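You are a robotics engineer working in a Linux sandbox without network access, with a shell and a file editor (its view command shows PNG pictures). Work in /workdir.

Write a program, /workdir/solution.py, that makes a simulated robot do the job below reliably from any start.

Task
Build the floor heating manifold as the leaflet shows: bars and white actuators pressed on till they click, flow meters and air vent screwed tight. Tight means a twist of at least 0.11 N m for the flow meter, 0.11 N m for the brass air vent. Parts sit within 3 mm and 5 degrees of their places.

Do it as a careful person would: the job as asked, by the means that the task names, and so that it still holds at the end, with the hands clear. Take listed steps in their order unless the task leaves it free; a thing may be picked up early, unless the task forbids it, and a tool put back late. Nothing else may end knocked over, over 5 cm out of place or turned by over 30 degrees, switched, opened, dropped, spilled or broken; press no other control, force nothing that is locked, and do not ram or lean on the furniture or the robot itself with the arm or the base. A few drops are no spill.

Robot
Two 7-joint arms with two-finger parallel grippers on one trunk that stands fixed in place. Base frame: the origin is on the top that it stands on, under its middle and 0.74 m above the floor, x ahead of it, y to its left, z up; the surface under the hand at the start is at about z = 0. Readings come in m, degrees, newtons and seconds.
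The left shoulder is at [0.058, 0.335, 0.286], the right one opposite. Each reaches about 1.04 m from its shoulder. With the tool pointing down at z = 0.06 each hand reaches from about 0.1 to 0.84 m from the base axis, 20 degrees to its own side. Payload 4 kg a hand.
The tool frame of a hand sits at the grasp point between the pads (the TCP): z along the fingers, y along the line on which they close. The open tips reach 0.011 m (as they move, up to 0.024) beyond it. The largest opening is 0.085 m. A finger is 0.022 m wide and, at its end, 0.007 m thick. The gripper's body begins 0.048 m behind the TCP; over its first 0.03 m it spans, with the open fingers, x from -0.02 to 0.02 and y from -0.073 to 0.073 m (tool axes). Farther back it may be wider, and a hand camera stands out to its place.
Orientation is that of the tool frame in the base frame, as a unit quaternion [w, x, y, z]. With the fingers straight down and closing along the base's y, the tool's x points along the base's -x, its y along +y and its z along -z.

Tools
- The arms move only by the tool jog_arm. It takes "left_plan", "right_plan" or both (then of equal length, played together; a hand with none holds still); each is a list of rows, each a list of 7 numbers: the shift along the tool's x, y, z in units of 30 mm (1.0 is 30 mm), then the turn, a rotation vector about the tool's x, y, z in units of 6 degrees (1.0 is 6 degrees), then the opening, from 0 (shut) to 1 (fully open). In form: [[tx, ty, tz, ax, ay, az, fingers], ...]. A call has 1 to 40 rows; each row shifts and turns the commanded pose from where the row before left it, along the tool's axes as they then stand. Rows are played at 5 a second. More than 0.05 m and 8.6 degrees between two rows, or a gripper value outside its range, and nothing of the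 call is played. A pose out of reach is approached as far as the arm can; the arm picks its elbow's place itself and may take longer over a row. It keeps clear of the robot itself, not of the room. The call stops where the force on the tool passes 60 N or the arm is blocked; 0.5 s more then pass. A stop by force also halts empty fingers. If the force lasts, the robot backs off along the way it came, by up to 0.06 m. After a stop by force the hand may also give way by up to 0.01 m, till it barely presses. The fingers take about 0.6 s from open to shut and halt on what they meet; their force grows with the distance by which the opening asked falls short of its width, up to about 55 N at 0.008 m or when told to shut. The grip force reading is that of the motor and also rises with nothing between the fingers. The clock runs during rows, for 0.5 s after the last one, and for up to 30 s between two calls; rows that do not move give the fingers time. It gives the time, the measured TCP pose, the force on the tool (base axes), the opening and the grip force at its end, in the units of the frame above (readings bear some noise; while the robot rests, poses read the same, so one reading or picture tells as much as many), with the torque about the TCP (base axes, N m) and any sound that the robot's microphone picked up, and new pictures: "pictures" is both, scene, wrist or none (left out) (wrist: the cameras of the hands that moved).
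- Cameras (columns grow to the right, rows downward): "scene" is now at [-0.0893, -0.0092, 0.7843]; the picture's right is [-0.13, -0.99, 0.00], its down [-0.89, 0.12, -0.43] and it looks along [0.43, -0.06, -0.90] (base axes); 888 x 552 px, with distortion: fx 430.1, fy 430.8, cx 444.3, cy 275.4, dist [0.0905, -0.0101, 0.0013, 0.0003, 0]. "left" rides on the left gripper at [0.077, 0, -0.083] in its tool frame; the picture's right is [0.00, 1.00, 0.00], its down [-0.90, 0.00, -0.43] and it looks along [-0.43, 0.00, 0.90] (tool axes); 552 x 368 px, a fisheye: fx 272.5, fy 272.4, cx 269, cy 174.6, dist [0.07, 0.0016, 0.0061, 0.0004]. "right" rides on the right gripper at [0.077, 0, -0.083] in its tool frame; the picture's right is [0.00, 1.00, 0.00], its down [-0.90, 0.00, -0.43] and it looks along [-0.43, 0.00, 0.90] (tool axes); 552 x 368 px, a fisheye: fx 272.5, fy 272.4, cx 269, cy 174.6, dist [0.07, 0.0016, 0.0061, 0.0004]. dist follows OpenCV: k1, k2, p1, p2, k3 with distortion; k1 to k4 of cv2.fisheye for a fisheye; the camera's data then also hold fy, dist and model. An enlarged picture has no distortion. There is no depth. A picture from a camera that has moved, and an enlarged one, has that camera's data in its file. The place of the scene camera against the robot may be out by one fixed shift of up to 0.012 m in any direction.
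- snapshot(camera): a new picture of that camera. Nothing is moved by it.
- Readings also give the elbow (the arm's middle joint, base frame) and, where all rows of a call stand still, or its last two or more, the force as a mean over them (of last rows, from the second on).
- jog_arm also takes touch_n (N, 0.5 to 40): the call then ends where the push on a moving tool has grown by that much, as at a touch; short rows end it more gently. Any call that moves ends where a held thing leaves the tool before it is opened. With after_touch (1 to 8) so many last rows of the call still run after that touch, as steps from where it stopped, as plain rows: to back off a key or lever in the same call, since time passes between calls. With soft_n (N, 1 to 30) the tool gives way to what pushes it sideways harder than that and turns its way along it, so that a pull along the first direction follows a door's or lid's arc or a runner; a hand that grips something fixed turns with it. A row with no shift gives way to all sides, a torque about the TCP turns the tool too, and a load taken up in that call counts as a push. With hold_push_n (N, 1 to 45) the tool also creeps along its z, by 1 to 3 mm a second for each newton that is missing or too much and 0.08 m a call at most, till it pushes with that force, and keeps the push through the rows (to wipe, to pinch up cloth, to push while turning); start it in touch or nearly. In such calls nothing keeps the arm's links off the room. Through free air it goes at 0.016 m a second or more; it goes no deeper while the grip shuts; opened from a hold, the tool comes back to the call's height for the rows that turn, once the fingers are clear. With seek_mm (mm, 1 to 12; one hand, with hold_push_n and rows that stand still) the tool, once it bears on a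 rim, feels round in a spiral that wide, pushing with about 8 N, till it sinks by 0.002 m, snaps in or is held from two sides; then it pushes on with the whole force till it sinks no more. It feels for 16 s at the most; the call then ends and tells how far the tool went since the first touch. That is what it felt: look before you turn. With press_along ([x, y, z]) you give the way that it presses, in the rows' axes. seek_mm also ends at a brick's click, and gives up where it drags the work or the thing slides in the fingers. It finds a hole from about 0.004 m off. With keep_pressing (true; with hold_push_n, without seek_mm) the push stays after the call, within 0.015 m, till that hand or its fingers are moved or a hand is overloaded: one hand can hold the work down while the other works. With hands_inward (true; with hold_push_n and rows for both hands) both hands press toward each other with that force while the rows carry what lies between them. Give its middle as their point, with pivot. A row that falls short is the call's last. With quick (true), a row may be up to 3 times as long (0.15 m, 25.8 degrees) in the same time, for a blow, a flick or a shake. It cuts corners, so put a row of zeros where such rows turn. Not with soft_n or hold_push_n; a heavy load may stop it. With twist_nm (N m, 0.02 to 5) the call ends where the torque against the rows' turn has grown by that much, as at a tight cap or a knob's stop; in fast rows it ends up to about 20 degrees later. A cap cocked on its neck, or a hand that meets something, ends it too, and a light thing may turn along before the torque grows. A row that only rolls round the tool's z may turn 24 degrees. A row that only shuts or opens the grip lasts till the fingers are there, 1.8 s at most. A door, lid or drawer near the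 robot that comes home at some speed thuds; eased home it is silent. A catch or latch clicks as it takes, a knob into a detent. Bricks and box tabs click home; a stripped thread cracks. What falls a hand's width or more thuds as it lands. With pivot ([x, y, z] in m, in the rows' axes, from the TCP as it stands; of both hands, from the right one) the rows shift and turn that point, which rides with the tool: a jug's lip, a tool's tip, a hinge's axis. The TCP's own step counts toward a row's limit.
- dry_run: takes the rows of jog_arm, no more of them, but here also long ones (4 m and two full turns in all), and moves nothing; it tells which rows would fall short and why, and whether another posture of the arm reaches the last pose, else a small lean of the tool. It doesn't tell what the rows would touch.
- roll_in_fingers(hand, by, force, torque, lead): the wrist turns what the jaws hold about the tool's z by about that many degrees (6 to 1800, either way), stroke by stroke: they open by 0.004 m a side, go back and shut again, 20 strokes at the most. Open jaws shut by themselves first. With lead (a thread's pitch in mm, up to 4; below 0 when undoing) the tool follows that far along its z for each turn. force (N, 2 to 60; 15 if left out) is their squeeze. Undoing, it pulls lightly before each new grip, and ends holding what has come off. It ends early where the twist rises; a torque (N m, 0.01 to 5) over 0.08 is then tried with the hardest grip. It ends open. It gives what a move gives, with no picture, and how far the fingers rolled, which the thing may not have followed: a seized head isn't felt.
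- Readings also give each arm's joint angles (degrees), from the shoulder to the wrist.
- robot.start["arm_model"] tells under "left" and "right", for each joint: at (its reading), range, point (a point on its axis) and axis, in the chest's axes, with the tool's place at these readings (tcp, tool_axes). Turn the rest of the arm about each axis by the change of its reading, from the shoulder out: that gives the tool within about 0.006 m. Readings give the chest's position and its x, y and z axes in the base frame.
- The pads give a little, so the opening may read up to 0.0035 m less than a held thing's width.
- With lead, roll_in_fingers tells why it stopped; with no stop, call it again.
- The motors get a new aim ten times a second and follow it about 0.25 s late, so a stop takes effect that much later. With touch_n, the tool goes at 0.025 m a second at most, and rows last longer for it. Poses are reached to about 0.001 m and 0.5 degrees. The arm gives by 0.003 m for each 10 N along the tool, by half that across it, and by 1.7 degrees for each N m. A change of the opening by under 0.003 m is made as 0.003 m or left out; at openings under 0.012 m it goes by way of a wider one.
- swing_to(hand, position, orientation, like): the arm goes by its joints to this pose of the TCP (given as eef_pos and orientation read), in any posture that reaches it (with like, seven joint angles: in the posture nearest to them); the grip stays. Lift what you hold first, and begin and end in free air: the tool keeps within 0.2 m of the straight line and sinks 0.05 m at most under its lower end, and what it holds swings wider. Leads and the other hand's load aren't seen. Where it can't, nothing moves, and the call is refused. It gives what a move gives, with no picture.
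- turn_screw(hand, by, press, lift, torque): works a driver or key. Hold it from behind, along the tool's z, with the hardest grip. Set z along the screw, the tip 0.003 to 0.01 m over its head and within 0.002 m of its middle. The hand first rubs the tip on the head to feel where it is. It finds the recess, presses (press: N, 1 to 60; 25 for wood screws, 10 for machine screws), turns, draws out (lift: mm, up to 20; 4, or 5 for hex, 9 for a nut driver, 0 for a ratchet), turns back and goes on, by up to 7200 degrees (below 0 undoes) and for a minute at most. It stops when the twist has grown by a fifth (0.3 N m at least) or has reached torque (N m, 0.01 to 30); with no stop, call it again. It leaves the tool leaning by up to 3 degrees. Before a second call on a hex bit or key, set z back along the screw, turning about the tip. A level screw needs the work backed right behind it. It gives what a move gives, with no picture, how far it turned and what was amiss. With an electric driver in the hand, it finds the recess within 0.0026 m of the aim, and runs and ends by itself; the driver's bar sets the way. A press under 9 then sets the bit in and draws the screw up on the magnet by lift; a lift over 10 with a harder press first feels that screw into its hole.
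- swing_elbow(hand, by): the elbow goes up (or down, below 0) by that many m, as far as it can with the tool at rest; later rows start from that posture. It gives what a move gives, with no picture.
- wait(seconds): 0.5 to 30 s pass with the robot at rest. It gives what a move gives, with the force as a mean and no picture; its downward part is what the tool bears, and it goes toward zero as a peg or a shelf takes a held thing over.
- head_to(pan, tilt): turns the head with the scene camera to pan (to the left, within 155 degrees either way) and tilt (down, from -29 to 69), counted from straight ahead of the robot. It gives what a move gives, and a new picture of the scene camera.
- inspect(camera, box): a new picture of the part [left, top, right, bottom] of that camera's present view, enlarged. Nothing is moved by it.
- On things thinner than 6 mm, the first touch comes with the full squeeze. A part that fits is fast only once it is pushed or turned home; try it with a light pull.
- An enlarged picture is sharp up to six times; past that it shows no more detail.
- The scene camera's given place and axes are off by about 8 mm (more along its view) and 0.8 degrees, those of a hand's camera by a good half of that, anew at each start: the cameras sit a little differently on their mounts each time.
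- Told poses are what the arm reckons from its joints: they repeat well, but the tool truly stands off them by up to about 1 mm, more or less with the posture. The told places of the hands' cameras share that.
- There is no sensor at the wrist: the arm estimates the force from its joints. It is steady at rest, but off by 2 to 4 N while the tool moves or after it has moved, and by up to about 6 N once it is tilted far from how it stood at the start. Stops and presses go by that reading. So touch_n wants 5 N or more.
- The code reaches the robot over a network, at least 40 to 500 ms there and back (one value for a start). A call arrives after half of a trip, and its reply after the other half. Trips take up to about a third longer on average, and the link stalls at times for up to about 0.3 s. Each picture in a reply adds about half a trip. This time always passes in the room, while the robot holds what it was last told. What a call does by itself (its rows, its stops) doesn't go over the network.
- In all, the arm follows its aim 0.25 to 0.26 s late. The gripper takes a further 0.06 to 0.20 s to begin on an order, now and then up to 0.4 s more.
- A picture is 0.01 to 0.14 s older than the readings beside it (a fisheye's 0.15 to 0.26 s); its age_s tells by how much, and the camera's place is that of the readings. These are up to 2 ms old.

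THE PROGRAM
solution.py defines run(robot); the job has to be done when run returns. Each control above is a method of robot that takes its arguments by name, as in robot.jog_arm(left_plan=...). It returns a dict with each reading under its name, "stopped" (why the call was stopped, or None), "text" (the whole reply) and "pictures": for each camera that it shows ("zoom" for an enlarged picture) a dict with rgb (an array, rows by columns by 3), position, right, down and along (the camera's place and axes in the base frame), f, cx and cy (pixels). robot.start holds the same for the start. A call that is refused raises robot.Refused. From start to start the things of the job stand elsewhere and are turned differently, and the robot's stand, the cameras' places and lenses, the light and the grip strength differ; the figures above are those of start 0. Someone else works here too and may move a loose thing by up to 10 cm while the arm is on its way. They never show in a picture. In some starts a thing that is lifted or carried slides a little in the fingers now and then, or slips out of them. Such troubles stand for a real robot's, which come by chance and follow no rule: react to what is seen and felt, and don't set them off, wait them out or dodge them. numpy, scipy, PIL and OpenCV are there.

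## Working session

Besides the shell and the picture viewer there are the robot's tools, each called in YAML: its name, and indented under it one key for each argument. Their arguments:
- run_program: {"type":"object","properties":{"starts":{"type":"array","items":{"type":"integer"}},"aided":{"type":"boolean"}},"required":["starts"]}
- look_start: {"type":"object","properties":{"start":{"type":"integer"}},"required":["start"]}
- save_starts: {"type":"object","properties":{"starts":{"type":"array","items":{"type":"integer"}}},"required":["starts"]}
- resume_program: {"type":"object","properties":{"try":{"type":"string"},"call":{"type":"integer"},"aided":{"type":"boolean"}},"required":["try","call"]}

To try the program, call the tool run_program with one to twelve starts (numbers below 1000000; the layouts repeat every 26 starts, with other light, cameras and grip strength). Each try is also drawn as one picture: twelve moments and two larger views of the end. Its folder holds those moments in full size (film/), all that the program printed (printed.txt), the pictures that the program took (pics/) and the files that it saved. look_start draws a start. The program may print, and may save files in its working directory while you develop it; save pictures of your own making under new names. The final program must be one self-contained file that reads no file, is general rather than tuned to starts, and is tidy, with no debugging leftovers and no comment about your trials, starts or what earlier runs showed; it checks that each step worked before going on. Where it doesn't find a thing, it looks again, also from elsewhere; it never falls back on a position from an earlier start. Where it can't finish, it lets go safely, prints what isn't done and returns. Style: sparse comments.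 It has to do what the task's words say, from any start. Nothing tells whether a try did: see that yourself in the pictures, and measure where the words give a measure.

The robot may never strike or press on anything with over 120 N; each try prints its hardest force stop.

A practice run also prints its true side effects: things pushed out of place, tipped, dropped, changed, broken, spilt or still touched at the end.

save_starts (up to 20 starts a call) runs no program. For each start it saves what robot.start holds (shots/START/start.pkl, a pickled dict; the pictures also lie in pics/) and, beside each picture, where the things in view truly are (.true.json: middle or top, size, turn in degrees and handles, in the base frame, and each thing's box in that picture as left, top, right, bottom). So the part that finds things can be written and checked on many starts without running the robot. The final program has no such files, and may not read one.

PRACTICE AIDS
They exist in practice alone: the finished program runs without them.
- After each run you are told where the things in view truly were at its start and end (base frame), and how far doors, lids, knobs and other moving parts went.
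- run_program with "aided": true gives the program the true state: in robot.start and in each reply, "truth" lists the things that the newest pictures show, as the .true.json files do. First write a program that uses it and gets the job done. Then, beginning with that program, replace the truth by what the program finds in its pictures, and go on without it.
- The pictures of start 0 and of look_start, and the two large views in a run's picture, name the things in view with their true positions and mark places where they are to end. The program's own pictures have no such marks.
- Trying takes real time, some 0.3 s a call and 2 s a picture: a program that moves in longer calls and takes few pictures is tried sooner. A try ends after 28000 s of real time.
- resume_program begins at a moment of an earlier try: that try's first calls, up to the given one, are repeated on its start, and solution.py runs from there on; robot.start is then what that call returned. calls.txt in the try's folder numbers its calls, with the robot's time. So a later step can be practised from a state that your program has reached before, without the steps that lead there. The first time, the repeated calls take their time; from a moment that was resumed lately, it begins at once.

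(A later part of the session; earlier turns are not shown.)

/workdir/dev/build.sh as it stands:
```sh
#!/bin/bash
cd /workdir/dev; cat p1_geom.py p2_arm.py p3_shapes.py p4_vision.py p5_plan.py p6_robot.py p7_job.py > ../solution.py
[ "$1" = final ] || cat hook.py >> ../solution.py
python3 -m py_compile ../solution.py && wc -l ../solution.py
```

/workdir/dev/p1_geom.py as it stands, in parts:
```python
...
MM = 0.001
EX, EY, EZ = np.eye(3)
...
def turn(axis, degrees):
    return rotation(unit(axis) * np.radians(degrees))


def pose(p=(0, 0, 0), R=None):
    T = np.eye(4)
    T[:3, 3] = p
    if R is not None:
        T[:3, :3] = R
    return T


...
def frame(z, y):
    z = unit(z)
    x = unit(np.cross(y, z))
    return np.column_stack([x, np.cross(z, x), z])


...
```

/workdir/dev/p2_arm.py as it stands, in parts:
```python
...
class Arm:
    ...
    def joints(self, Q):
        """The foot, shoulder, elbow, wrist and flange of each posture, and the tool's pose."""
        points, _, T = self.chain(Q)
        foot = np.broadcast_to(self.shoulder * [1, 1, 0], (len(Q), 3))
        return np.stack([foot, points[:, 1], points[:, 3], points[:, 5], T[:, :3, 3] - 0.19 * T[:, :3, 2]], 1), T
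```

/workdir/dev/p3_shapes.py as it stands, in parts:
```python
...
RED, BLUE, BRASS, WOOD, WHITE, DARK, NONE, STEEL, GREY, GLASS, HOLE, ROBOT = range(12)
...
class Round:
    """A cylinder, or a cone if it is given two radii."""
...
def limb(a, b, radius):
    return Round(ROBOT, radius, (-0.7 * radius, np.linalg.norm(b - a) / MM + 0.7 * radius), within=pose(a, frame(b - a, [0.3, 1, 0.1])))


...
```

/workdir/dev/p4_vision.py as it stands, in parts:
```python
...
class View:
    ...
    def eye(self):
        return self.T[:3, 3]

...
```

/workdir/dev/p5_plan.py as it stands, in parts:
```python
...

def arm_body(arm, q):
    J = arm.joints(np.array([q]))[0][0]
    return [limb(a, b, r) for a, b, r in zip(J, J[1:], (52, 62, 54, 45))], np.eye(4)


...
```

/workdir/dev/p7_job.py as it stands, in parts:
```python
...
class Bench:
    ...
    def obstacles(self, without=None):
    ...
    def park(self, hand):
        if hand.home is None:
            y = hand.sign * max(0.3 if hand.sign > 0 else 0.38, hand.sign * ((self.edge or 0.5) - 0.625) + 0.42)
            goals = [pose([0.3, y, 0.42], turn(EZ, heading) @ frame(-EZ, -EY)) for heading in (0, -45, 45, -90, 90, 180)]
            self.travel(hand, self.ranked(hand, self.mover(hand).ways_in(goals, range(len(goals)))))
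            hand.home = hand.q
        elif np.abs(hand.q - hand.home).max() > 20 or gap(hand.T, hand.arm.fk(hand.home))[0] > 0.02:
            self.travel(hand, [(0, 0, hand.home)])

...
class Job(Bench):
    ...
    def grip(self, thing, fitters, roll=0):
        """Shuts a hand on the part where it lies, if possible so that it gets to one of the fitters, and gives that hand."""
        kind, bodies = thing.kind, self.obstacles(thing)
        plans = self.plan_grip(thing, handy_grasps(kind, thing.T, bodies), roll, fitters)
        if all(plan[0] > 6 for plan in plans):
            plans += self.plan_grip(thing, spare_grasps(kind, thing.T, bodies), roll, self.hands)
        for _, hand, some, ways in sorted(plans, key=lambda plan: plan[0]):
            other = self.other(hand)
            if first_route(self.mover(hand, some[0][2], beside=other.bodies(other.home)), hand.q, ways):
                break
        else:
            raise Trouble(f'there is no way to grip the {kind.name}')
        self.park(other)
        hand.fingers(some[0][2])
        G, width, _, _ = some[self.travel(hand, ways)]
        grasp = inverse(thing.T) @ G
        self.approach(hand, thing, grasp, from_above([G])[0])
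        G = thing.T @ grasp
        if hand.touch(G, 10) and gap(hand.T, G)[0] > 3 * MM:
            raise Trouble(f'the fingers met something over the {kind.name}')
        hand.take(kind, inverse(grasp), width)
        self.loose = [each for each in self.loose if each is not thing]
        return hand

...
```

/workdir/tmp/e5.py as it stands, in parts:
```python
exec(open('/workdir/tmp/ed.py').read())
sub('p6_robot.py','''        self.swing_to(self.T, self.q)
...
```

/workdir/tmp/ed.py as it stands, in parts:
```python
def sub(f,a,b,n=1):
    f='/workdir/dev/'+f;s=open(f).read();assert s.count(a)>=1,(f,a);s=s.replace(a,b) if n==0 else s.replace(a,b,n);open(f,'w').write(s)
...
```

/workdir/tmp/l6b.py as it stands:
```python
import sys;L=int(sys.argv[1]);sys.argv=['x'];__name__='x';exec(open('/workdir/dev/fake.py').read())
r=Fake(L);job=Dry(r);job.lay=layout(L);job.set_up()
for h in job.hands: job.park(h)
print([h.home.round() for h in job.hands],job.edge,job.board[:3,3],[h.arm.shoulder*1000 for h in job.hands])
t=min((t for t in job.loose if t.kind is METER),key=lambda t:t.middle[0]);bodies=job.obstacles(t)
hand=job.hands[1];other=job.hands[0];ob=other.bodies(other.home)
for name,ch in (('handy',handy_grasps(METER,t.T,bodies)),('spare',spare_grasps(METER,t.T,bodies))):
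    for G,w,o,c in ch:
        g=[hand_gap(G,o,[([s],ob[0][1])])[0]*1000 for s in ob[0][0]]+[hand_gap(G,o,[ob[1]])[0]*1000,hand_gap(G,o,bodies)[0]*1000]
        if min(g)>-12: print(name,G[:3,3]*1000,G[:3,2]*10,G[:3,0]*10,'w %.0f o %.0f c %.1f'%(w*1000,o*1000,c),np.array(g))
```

View /workdir/tmp/m.png

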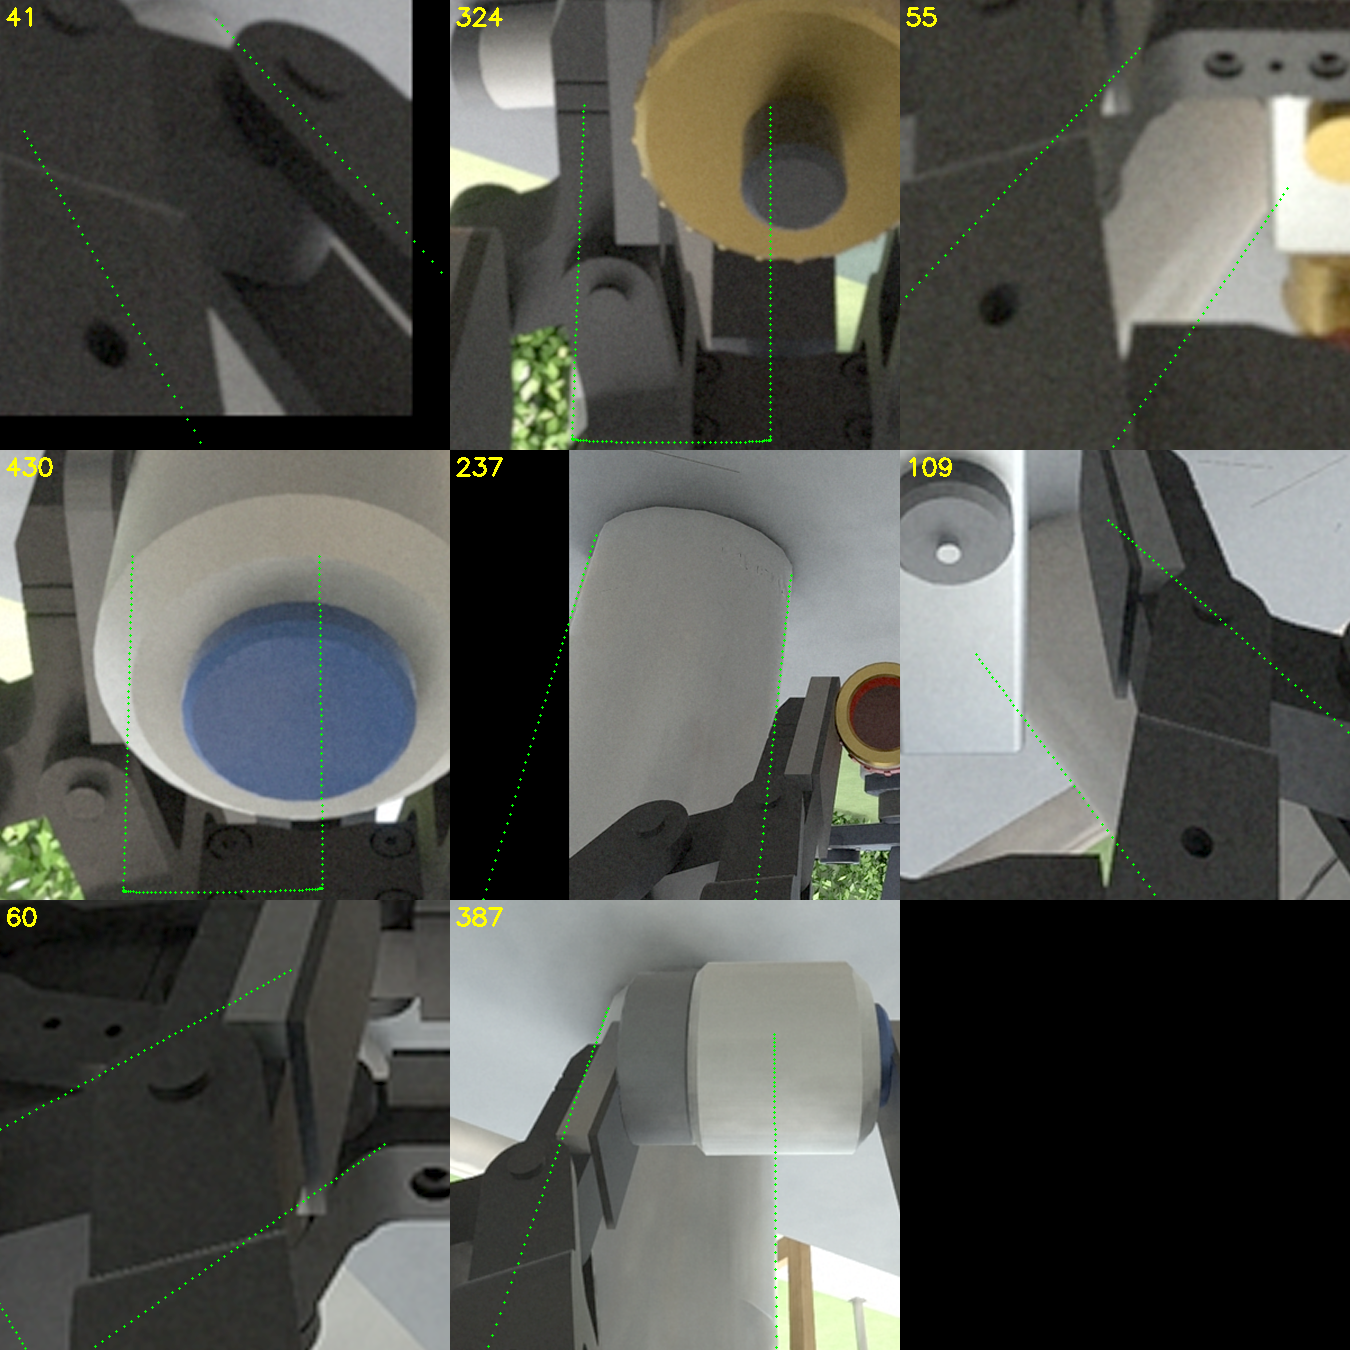

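```bash
cd /workdir && export OPENBLAS_NUM_THREADS=1 && cat tmp/ed.py && cat > tmp/e1.py <<'E'
exec(open('/workdir/tmp/ed.py').read())
sub('p5_plan','''def arm_body(arm, q):
    J = arm.joints(np.array([q]))[0][0]
    return [limb(a, b, r) for a, b, r in zip(J, J[1:], (52, 62, 54, 45))], np.eye(4)
''','''def foot_body(arm):
    return [Round(ROBOT, 46.5, (0, 170), arm.shoulder * [1, 1, 0] / MM)], np.eye(4)


def arm_body(arm, q):
    J = arm.joints(np.array([q]))[0][0]
    return [*foot_body(arm)[0], *map(limb, [J[0] + 0.2 * EZ, *J[1:]], J[1:], (52, 62, 54, 45))], np.eye(4)
''')
sub('p7_job','''        kind, bodies = thing.kind, self.obstacles(thing)
''','''        kind, bodies = thing.kind, [*self.obstacles(thing), *(foot_body(hand.arm) for hand in self.hands)]
''')
sub('p7_job','''            y = hand.sign * max(0.3 if hand.sign > 0 else 0.38, hand.sign * ((self.edge or 0.5) - 0.625) + 0.42)
            goals = [pose([0.3, y, 0.42], turn(EZ, heading) @ frame(-EZ, -EY)) for heading in (0, -45, 45, -90, 90, 180)]
''','''            goals = [pose([0.4, 0.32 * hand.sign, 0.66], frame(EX - EZ, -EY) @ turn(EZ, roll)) for roll in (0, -45, 45, -90, 90, 180)]
''')
E
python3 tmp/e1.py && python3 tmp/l6b.py 6 && (python3 dev/fake.py 6 0 > tmp/fa.txt 2>&1 &) ; python3 dev/fake.py 11 1 > tmp/fb.txt 2>&1; sleep 10; cat tmp/fa.txt tmp/fb.txt | cut -c1-220
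```

```text
def sub(f,a,b,n=1):
    f='/workdir/dev/'+f;s=open(f).read();assert s.count(a)>=1,(f,a);s=s.replace(a,b) if n==0 else s.replace(a,b,n);open(f,'w').write(s)
def between(f,a,b,new):
    "replace from the start of a up to (not including) b"
    f='/workdir/dev/'+f;s=open(f).read();i=s.index(a);j=s.index(b,i) if b else len(s);open(f,'w').write(s[:i]+new+s[j:])
layout 17 edge 0.55
    right takes red bar at [311.4 292.6  32.3] tilt 18 held [24.1 -0.  22.7] 90 [69. 54. -0. 77.  4. 31. 24.]
    left takes red bar at [311.3 212.3 126. ] tilt 45 held [20. -0.  8.] 0 [-13.  34.   0. 124. -39.  61.  85.]
    right takes blue bar at [ 338.6 -470.9   29.9] tilt 10 held [-25.    0.   13.2] 90 [-23.  36.  -0. 123.   8.  31. 107.]
    left takes blue bar at [298.3 207.  136.3] tilt 45 held [28. -0.  8.] 0 [-13.  31.   0. 126. -40.  61.  70.]
    right takes flow meter at [ 76.4 117.   28.2] tilt 7 held [12.   0.  14.6] 90 [ 87.  39.   0. 114.  -3.  20.  12.]
    left takes flow meter at [340.  213.8 147.9] tilt 60 held [-0. -0. 53.] 0 [-29.  39.  -0. 131. -57.  65.  -9.]
    left takes flow meter at [431.4 209.2  28.2] tilt 8 held [12.   0.  14.6] 90 [ 12.  37.   0. 118. -18.  26. 104.]
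    right takes flow meter at [340.  187.9 168.2] tilt 30 held [ 0. -0. 53.] 0 [ 38.  34. -21.  99. -14.  25.  48.]
    left takes flow meter at [144.2  -6.9  28.2] tilt 8 held [11.6 -0.  11.5] 105 [ 70.  36.   0. 121. -14.  27. -43.]
    right takes flow meter at [340.  132.5 167. ] tilt 37 held [ 0. -0. 53.] 0 [ 44.  28.   0. 114. -70.  28. 106.]
    right takes air vent at [417.5  -4.1  28.6] tilt 2 held [12.  -0.  14.3] 90 [ 43.  44.  -0. 100.   3.  36. 120.]
    left takes air vent at [340.  212.9 147.7] tilt 60 held [-0.   0.  52.1] 0 [-29.  39.  -0. 131. -57.  65.  -9.]
    left takes actuator at [ 218.3 -259.7   35.2] tilt 12 held [12.  -0.  15.6] 90 [ 78.  64.   0.  50.   6.  76. -61.]
    right takes actuator at [340.  188.  166.1] tilt 30 held [-0.  -0.  51.1] 0 [ 38.  34. -21.  99. -14.  25.  48.]
    right takes actuator at [  71.3 -486.2   28.7] tilt 30 held [-10.4  -0.    4.1] 120 [-101.   42.  -19.  132.   16.   39.  160.]
    left takes actuator at [340.  213.6 154.5] tilt 60 held [ 0.  -0.  51.1] 0 [-29.  38.  -0. 131. -56.  66. -11.]
    right takes actuator at [ 435.7 -257.9   30.1] tilt 0 held [12.  -0.  10.1] 90 [ 11.  36.  -0. 119.   0.  25.  72.]
    left takes actuator at [340.  209.9 150.8] tilt 60 held [-0.   0.  51.1] 0 [-28.  38.  -0. 132. -57.  65. -10.]
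  calls 372 swing s 322 time 71
layout 18 edge 0.36
    left takes red bar at [432.9  62.6  29.9] tilt 10 held [25.   0.  13.2] 90 [ 31.  39.   0. 112. -19.  22. -30.]
    right takes red bar at [393.  -24.5 132.6] tilt 60 held [-28.  -0.   8.] 0 [  6.  42.  -0. 128. -91.  59.  79.]
    right takes blue bar at [ 333.3 -416.5   29.9] tilt 10 held [25.  -0.  13.2] 90 [ -26.   33.    1.  132.  -23.   23. -123.]
    left takes blue bar at [298.3 125.  136.3] tilt 45 held [28.  0.  8.] 0 [  1.  31.  -0. 128. -51.  57.  66.]
    left takes flow meter at [358.9 200.2  28.2] tilt 7 held [-11.6  -0.   11.5] 105 [  41.   37.   21.  123.  -18.   30. -140.]
    right takes flow meter at [340.  -57.8 144.1] tilt 67 held [-0. -0. 53.] 0 [ -3.  46.  -0. 138. -89.  67.   5.]
    left takes flow meter at [174.8 -46.5  28.2] tilt 7 held [-12.   -0.   14.6] 90 [ 73.  41.  -0. 109.   0.  38.   1.]
    right takes flow meter at [340.  -50.3 158.7] tilt 45 held [ 0.  0. 53.] 0 [ 12.  24.  -1. 135. -80.  44. 149.]
    right takes flow meter at [450.4 184.   28.2] tilt 7 held [12.   0.  14.6] 90 [50. 58. -0. 66. -7. 51. 50.]
    left takes flow meter at [340.   78.3 158.7] tilt 45 held [-0. -0. 53.] 0 [  6.  24.  -0. 135. -76.  46. -29.]
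    left takes air vent at [ 431.1 -128.5   28.6] tilt 2 held [12.   0.  14.3] 90 [ 50.  55.  -0.  73.  -2.  53. -76.]
    right takes air vent at [340.  -49.5 158.3] tilt 45 held [ 0.   0.  52.1] 0 [ 12.  24.  -1. 135. -80.  44. 149.]
    right takes actuator at [ 370.5 -549.    30.1] tilt 0 held [12.  -0.  10.1] 90 [-35.  36.  -0. 119.   0.  25.  93.]
    left takes actuator at [340.   73.7 160.5] tilt 45 held [ 0.   0.  51.1] 0 [  7.  23.  -0. 135. -76.  46. -30.]
    right takes actuator at [ 303.8 -634.8   30.1] tilt 0 held [12.   0.  10.1] 90 [-52.  37.  -0. 117.   0.  26.  98.]
    left takes actuator at [340.   73.7 160.5] tilt 45 held [-0.  -0.  51.1] 0 [  7.  23.  -0. 135. -76.  46. -30.]
    right takes actuator at [ 172.7 -530.    29.7] tilt 15 held [11.6  0.  13.2] 75 [-74.  36. -21. 132.  26.  32. 159.]
    left takes actuator at [329.8  10.8 172.7] tilt 23 held [ 0.   0.  54.1] 0 [ 45.  13.   1. 125. -23.  22.  41.]
  calls 363 swing s 316 time 63
layout 19 edge 0.43
    left takes red bar at [482.3 199.   29.9] tilt 10 held [-25.   -0.   13.2] 90 [ 24.  41.  -0. 108.  19.  32. -14.]
    right takes red bar at [393.   42.  136.3] tilt 45 held [-28.  -0.   8.] 0 [ 24.  33.  -1. 121. -86.  40.  52.]
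    right takes blue bar at [ 376.2 -596.1   29.9] tilt 10 held [-25.    0.   13.2] 90 [-43.  36.   0. 123. -17.  13. -54.]
    left takes blue bar at [298.3 143.  136.3] tilt 45 held [28.  0.  8.] 0 [ -2.  31.  -0. 128. -48.  57.  67.]
    right takes flow meter at [415.4 -15.4  32.7] tilt 14 held [12.   0.  19.6] 90 [ 40.  51.   0.  84.  -2.  60. 117.]
    left takes flow meter at [340.  149.9 155.1] tilt 45 held [ 0.  0. 53.] 0 [ -8.  24.  -0. 135. -64.  51. -26.]
    left takes flow meter at [491.8  69.9  32.7] tilt 14 held [12.   0.  19.6] 90 [ 42.  41.  19. 110. -45.  22.  -3.]
    right takes flow meter at [340.   69.5 165.7] tilt 30 held [ 0. -0. 53.] 0 [ 21.  26. -27. 115. -27.  22.  70.]
    right takes flow meter at [215.  140.1  28.2] tilt 7 held [12.  -0.  14.6] 90 [ 70.  42.   0. 104.  -6.  27.  25.]
    left takes flow meter at [340.  146.3 158.7] tilt 45 held [ 0.  0. 53.] 0 [ -8.  24.  -0. 135. -64.  51. -27.]
    left takes air vent at [322.1  55.5  28.6] tilt 2 held [12.  -0.  14.3] 90 [ 45.  36.   0. 119.  -5.  24. -86.]
    right takes air vent at [340.   74.5 167.6] tilt 30 held [ 0.  -0.  52.1] 0 [ 22.  26. -27. 115. -26.  22.  69.]
    left takes actuator at [ 224.2 -390.    29.7] tilt 15 held [11.6  0.  13.2] 75 [ 72.  68.  -0.  44. -13.  59.  53.]
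    right takes actuator at [329.8  35.2 172.7] tilt 23 held [ 0.  -0.  54.1] 0 [ 50.  17.   0. 120. -16.  22.  30.]
    right takes actuator at [ 363.6 -384.9   30.1] tilt 0 held [12.   0.  10.1] 90 [  7.  33.  24. 133. -40.  20.  35.]
    left takes actuator at [340.  141.7 160.5] tilt 45 held [ 0.  -0.  51.1] 0 [ -7.  23.  -0. 135. -65.  51. -28.]
    right takes actuator at [ 125.  -654.5   30.1] tilt 0 held [12.  -0.  10.1] 90 [-79.  33.  -0. 128.   0.  19.  56.]
    left takes actuator at [340.  141.7 160.5] tilt 45 held [-0.  -0.  51.1] 0 [ -7.  23.  -0. 135. -65.  51. -28.]
  calls 356 swing s 292 time 63
layout 20 edge 0.67
    left takes red bar at [224.5 546.3  29.9] tilt 10 held [25.  -0.  13.2] 90 [-46.  33.  -1. 132.  16.  24. 113.]
    right takes red bar at [ 333.  -218.5  132.6] tilt 60 held [-28.  -0.   8.] 0 [-30.  42.  -0. 132. -57.  63.  84.]
    right takes blue bar at [ 378.9 -426.1   29.9] tilt 10 held [25.   0.  13.2] 90 [ -25.   34.    1.  128.  -31.   21. -148.]
    left takes blue bar at [ 287.  -189.6  140.3] tilt 30 held [28.  0.  8.] 0 [ 58.  32.   0. 107. -46.  22. -17.]
    right takes flow meter at [347.9 270.9  28.2] tilt 8 held [12.   0.  14.6] 90 [ 68.  63.  -0.  54.   8.  62. -79.]
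    left takes flow meter at [ 340.  -171.9  168.2] tilt 30 held [-0. -0. 53.] 0 [ 36.  33. -22. 101. -15.  24.  50.]
    right takes flow meter at [ 67.4 184.   28.2] tilt 7 held [11.6  0.  11.5] 105 [ 72.  50. -34.  98.  48.  43.  97.]
    left takes flow meter at [ 340.  -166.5  167. ] tilt 37 held [ 0.  0. 53.] 0 [ 48.  30.   0. 109. -66.  27. 100.]
    right takes flow meter at [302.9 332.2  28.2] tilt 7 held [11.6 -0.  11.5] 105 [ 66.  73.  -0.  31.  -8.  77. -83.]
    left takes flow meter at [ 340.  -166.5  167. ] tilt 38 held [ 0. -0. 53.] 0 [ 48.  30.   0. 109. -66.  27. 100.]
    left takes air vent at [376.1  29.5  28.6] tilt 2 held [-12.   -0.   14.3] 90 [ 42.  40.   0. 108.  -4.  32. 100.]
    right takes air vent at [ 340.  -246.9  147.7] tilt 60 held [ 0.  -0.  52.1] 0 [-34.  40.  -0. 128. -51.  67. -11.]
    right takes actuator at [ 99.1 102.3  30.1] tilt 0 held [12.   0.  10.1] 90 [ 85.  40.  -0. 109.   0.  31. -25.]
    left takes actuator at [ 340.  -176.7  168.8] tilt 30 held [-0.   0.  51.1] 0 [ 37.  33. -22. 100. -15.  25.  49.]
    left takes actuator at [ 247.3 -265.    32.8] tilt 12 held [12.  -0.  13.1] 90 [ 70.  52.  -0.  80.  -8.  37. -61.]
    right takes actuator at [ 340.  -245.4  148.2] tilt 60 held [-0.   0.  51.1] 0 [-34.  40.  -0. 128. -52.  67. -11.]
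    right takes actuator at [ 478.1 -249.5   30.1] tilt 0 held [-12.   -0.   10.1] 90 [  11.   39.   -0.  110.    0.   30. -118.]
    left takes actuator at [280.  333.9 150.8] tilt 60 held [ 0.  -0.  51.1] 0 [-51.  40.  -0. 125. -35.  72. -10.]
  calls 372 swing s 320 time 67
layout 11 edge 0.55
    left takes red bar at [412.5 345.2  29.9] tilt 10 held [25.   0.  13.2] 90 [ -6.  38.   0. 115.  -6.  36.  73.]
    right takes red bar at [393.  161.6 140.3] tilt 30 held [-28.  -0.   8.] 0 [ 33.  38. -19.  97. -20.  26. -29.]
    right takes blue bar at [ 409. -386.   37.] tilt 0 held [4. 0. 8.] 0 [ -9.  34.  -0. 124.   0.  23. -81.]
    right takes flow meter at [220.  324.8  32.7] tilt 14 held [12.  -0.  19.6] 90 [ 77.  56.  -0.  71.   3.  39. -67.]
    left takes flow meter at [340.  222.3 143.5] tilt 60 held [ 0.  0. 53.] 0 [-30.  40.  -0. 130. -56.  65.  -9.]
    right takes flow meter at [317.  157.1  28.2] tilt 8 held [12.  -0.  14.6] 90 [ 58.  52.   0.  79.  -8.  52. 123.]
    left takes flow meter at [340.  219.8 147.9] tilt 60 held [-0.  0. 53.] 0 [-30.  39.  -0. 131. -56.  65. -10.]
PROBLEM flow meter: there is no way to grip the flow meter
PROBLEM flow meter: there is no way to grip the flow meter
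PROBLEM flow meter: there is no way to grip the flow meter
FAILED
    right takes air vent at [143.4 195.7  28.6] tilt 2 held [12.   0.  14.3] 90 [ 80.  49.   0.  86.  -2.  46. -46.]
    left takes air vent at [340.  218.9 147.7] tilt 60 held [-0.  -0.  52.1] 0 [-30.  39.  -0. 131. -56.  65. -10.]
    right takes actuator at [ 268.8 -414.    29.7] tilt 15 held [11.6  0.  13.2] 75 [-42.  36. -21. 133.  19.  29. 148.]
    left takes actuator at [340.  214.2 156.3] tilt 53 held [ 0.  -0.  54.1] 0 [-25.  31.  -0. 132. -55.  61. -17.]
    right takes actuator at [ 108.6 -490.4   36.5] tilt 24 held [12.   0.  18.1] 90 [-74.  35.   0. 135.  -1.  33.  90.]
    left takes actuator at [340.  219.9 143.9] tilt 60 held [-0.  -0.  51.1] 0 [-30.  40.  -0. 131. -56.  65.  -9.]
    left takes actuator at [ 152.2 -173.    30.1] tilt 0 held [12.  -0.  10.1] 90 [79. 46. -0. 93.  0. 41. 76.]
    right takes actuator at [340.  148.7 168.8] tilt 30 held [-0.  -0.  51.1] 0 [ 33.  31. -23. 105. -18.  24.  54.]
  calls 318 swing s 293 time 114
layout 1 edge 0.54
    left takes red bar at [370.3 406.4  29.9] tilt 10 held [25.   0.  13.2] 90 [-21.  35.   0. 124. -15.  29.  59.]
    right takes red bar at [393.  203.6 140.3] tilt 30 held [-28.   0.   8.] 0 [ 49.  39.  -0.  91. -39.  32. -19.]
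    right takes blue bar at [ 325.5 -489.7   29.9] tilt 10 held [25.   0.  13.2] 90 [-26.  35.  -0. 124.  12.  29. -67.]
    left takes blue bar at [298.3 205.  136.3] tilt 45 held [28.  0.  8.] 0 [-13.  31.   0. 126. -40.  61.  70.]
    right takes flow meter at [414.3  17.1  26.5] tilt 8 held [  4.  -29.1  15.2] 90 [ 47.  49.  -0.  88.   5.  49. 118.]
    right takes flow meter at [229.2 254.   31.3] tilt 12 held [12.   0.  19.6] 90 [  77.   51.   -0.   83.   11.   36. -130.]
    left takes flow meter at [340.  214.3 143.5] tilt 60 held [-0.  0. 53.] 0 [-29.  40.  -0. 131. -57.  64.  -9.]
    right takes flow meter at [273.7 172.1  28.2] tilt 7 held [12.  -0.  14.6] 90 [65. 47. -0. 93. -6. 34. 31.]
    left takes flow meter at [340.  211.8 147.9] tilt 60 held [ 0. -0. 53.] 0 [-29.  39.  -0. 131. -57.  65.  -9.]
    right takes flow meter at [126.8  96.1  28.2] tilt 7 held [-12.   -0.   14.6] 90 [ 77.  43.   0. 103.  -8.  40. -35.]
    left takes flow meter at [340.  211.8 147.9] tilt 60 held [ 0.  0. 53.] 0 [-29.  39.  -0. 131. -57.  65.  -9.]
    right takes air vent at [306.6 260.3  30.4] tilt 17 held [11.6 -0.  13.7] 105 [ 54.  76. -63.  58.  77.  86.  54.]
    left takes air vent at [359.1 209.9 154.2] tilt 52 held [-0.   0.  52.1] 0 [-14.  38.  -0. 112. -40.  74. -23.]
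    right takes actuator at [ 550.9 -342.7   30.1] tilt 0 held [12.   0.  10.1] 90 [ -2.  45.  -0.  97.   0.  39. -54.]
    left takes actuator at [340.  207.9 150.8] tilt 60 held [-0.  -0.  51.1] 0 [-28.  38.  -0. 132. -58.  65. -10.]
    right takes actuator at [ 135.3 -447.2   28.7] tilt 30 held [-10.4  -0.    4.1] 120 [-88.  42. -19. 137.   6.  32. 156.]
    left takes actuator at [340.  211.6 154.5] tilt 60 held [ 0.  -0.  51.1] 0 [-28.  38.  -0. 131. -57.  65. -11.]
    left takes actuator at [  69.1 -160.5   30.1] tilt 0 held [12.   0.  10.1] 90 [ 78.  46. -17.  97.  19.  40.  85.]
    right takes actuator at [340.  190.7 168.8] tilt 30 held [-0.   0.  51.1] 0 [ 38.  34. -21.  98. -13.  25.  47.]
  calls 416 swing s 360 time 103Traceback (most recent call last):
  File "/workdir/tmp/e1.py", line 2, in <module>
    sub('p5_plan','''def arm_body(arm, q):
    ~~~^^^^^^^^^^^^^^^^^^^^^^^^^^^^^^^^^^^
        J = arm.joints(np.array([q]))[0][0]
        ^^^^^^^^^^^^^^^^^^^^^^^^^^^^^^^^^^^
    ...<7 lines>...
        return [*foot_body(arm)[0], *map(limb, [J[0] + 0.2 * EZ, *J[1:]], J[1:], (52, 62, 54, 45))], np.eye(4)
        ^^^^^^^^^^^^^^^^^^^^^^^^^^^^^^^^^^^^^^^^^^^^^^^^^^^^^^^^^^^^^^^^^^^^^^^^^^^^^^^^^^^^^^^^^^^^^^^^^^^^^^
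    ''')
    ^^^^
  File "<string>", line 2, in sub
FileNotFoundError: [Errno 2] No such file or directory: '/workdir/dev/p5_plan'
```

```bash
cd /workdir && export OPENBLAS_NUM_THREADS=1 && sed -i "s#f='/workdir/dev/'+f;#f='/workdir/dev/'+f+('' if f.endswith('.py') else '.py');#" tmp/ed.py && python3 tmp/e1.py && python3 tmp/l6b.py 6 | head -12; (python3 dev/fake.py 6 0 > tmp/fa.txt 2>&1 &) ; python3 dev/fake.py 11 1 > tmp/fb.txt 2>&1; sleep 10; grep -hv takes tmp/fa.txt tmp/fb.txt | cut -c1-220
```

```text
[array([  5., -18.,   0.,  70.,   3.,  83.,  -4.]), array([  5., -18.,   0.,  70.,   3.,  83.,  -3.])] 0.4360000000000001 [ 0.3 -0.2 -0. ] [array([ 59.9, 330.1, 285.7]), array([  59.9, -329.9,  285.7])]
handy [ 72.9 250.4  28.2] [ 0.9  1.  -9.9] [-6.5 -7.5 -1.3] w 25 o 45 c 0.9 [-9.9 -1.4 17.6 30.  30.  30.  30. ]
handy [ 69.8 246.9  29.5] [ 2.5  2.9 -9.2] [-6.1 -7.  -3.8] w 25 o 45 c 2.8 [ 2.6  7.4 30.  30.  30.  30.  30. ]
handy [ 75.6 247.2  32.7] [-0.7  2.3 -9.7] [6.5 7.5 1.3] w 25 o 45 c 2.3 [-6.5 -7.8 30.  30.  30.  30.  30. ]
handy [ 75.6 247.2  32.7] [-0.7  2.3 -9.7] [-6.5 -7.5 -1.3] w 25 o 45 c 2.7 [-6.5 13.9 30.  30.  30.  30.  30. ]
handy [ 66.3 242.8  29.2] [ 4.   4.6 -7.9] [5.2 6.  6.1] w 25 o 45 c 6.0 [ 4.6  4.3 30.  30.  30.  30.  30. ]
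spare [ 61.7 237.5  26.5] [ 0.9  1.  -9.9] [ 7.5 -6.6  0. ] w 58 o 78 c 6.0 [-8.5 10.9 24.5 30.  30.  30.  30. ]
spare [ 64.9 241.1  29.1] [ 0.9  1.  -9.9] [-6.5 -7.5 -1.3] w 25 o 45 c 5.8 [-6.3  5.9 20.2 30.  30.  30.  30. ]
spare [ 69.8 246.9  29.5] [ 2.5  2.9 -9.2] [-6.1 -7.  -3.8] w 25 o 45 c 6.7 [ 2.6  7.4 30.  30.  30.  30.  30. ]
spare [ 75.6 247.2  32.7] [-0.7  2.3 -9.7] [6.5 7.5 1.3] w 25 o 45 c 7.3 [-6.5 -7.8 30.  30.  30.  30.  30. ]
spare [ 75.6 247.2  32.7] [-0.7  2.3 -9.7] [-6.5 -7.5 -1.3] w 25 o 45 c 7.7 [-6.5 13.9 30.  30.  30.  30.  30. ]
spare [ 66.3 242.8  29.2] [ 4.   4.6 -7.9] [5.2 6.  6.1] w 25 o 45 c 8.0 [ 4.6  4.3 30.  30.  30.  30.  30. ]
layout 11 edge 0.55
  calls 362 swing s 326 time 64
layout 1 edge 0.54
  calls 399 swing s 348 time 73
```

```bash
cd /workdir && sleep 25; head -12 tmp/fa.txt | cut -c1-200; grep -hv takes tmp/fa.txt | cut -c1-220
```

```text
layout 6 edge 0.44
    right takes red bar at [337.  227.8  29.9] tilt 10 held [25.   0.  13.2] 90 [67. 54. -0. 74. 11. 46. 30.]
    left takes red bar at [298.3 147.  136.3] tilt 45 held [28.  0.  8.] 0 [ -3.  31.  -0. 128. -48.  58.  67.]
    right takes blue bar at [ 252.7 -554.2   35.1] tilt 18 held [-24.1  -0.   25.7] 90 [-35.  36.  -0. 126.  26.  33.  -7.]
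    left takes blue bar at [379.6 137.7 124.6] tilt 45 held [-16.  -0.   8.] 0 [ -5.  32.  -0. 130. -69.  49.  51.]
    right takes flow meter at [ 61.4 237.2  30.2] tilt 22 held [-23.2   0.   25.8] 75 [ 64.  70. -67.  97.  94.  73.  68.]
    right takes flow meter at [220.  145.5  27.9] tilt 6 held [12.  -0.  14.6] 90 [  82.   49.   16.   88.  -13.   50. -152.]
    left takes flow meter at [340.  150.3 158.7] tilt 45 held [-0.  0. 53.] 0 [ -8.  24.  -0. 135. -64.  51. -27.]
    left takes flow meter at [160.8 -91.8  28.7] tilt 7 held [ 8.   0.  14.6] 90 [ 77.  38.  -0. 117.   4.  18. -11.]
    right takes flow meter at [325.1  79.1 171.7] tilt 30 held [-0.  0. 53.] 0 [ 54.  19.   1. 122. -33.  11.  43.]
    left takes flow meter at [420.8  13.5  28.2] tilt 7 held [12.   0.  14.6] 90 [ 41.  41.  -0. 108.  -1.  24.   4.]
    right takes flow meter at [326.   81.  168.2] tilt 30 held [-0. -0. 53.] 0 [ 54.  20.   1. 122. -35.  11.  44.]
layout 6 edge 0.44
  calls 381 swing s 337 time 73
layout 0 edge 0.55
  calls 385 swing s 347 time 75
```

```bash
cd /workdir && dev/build.sh && df -h /workdir | tail -1 && du -sh runs
```

```text
1804 ../solution.py
/dev/vda        252G  3.9G   78G   5% /
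1.4G	runs
```

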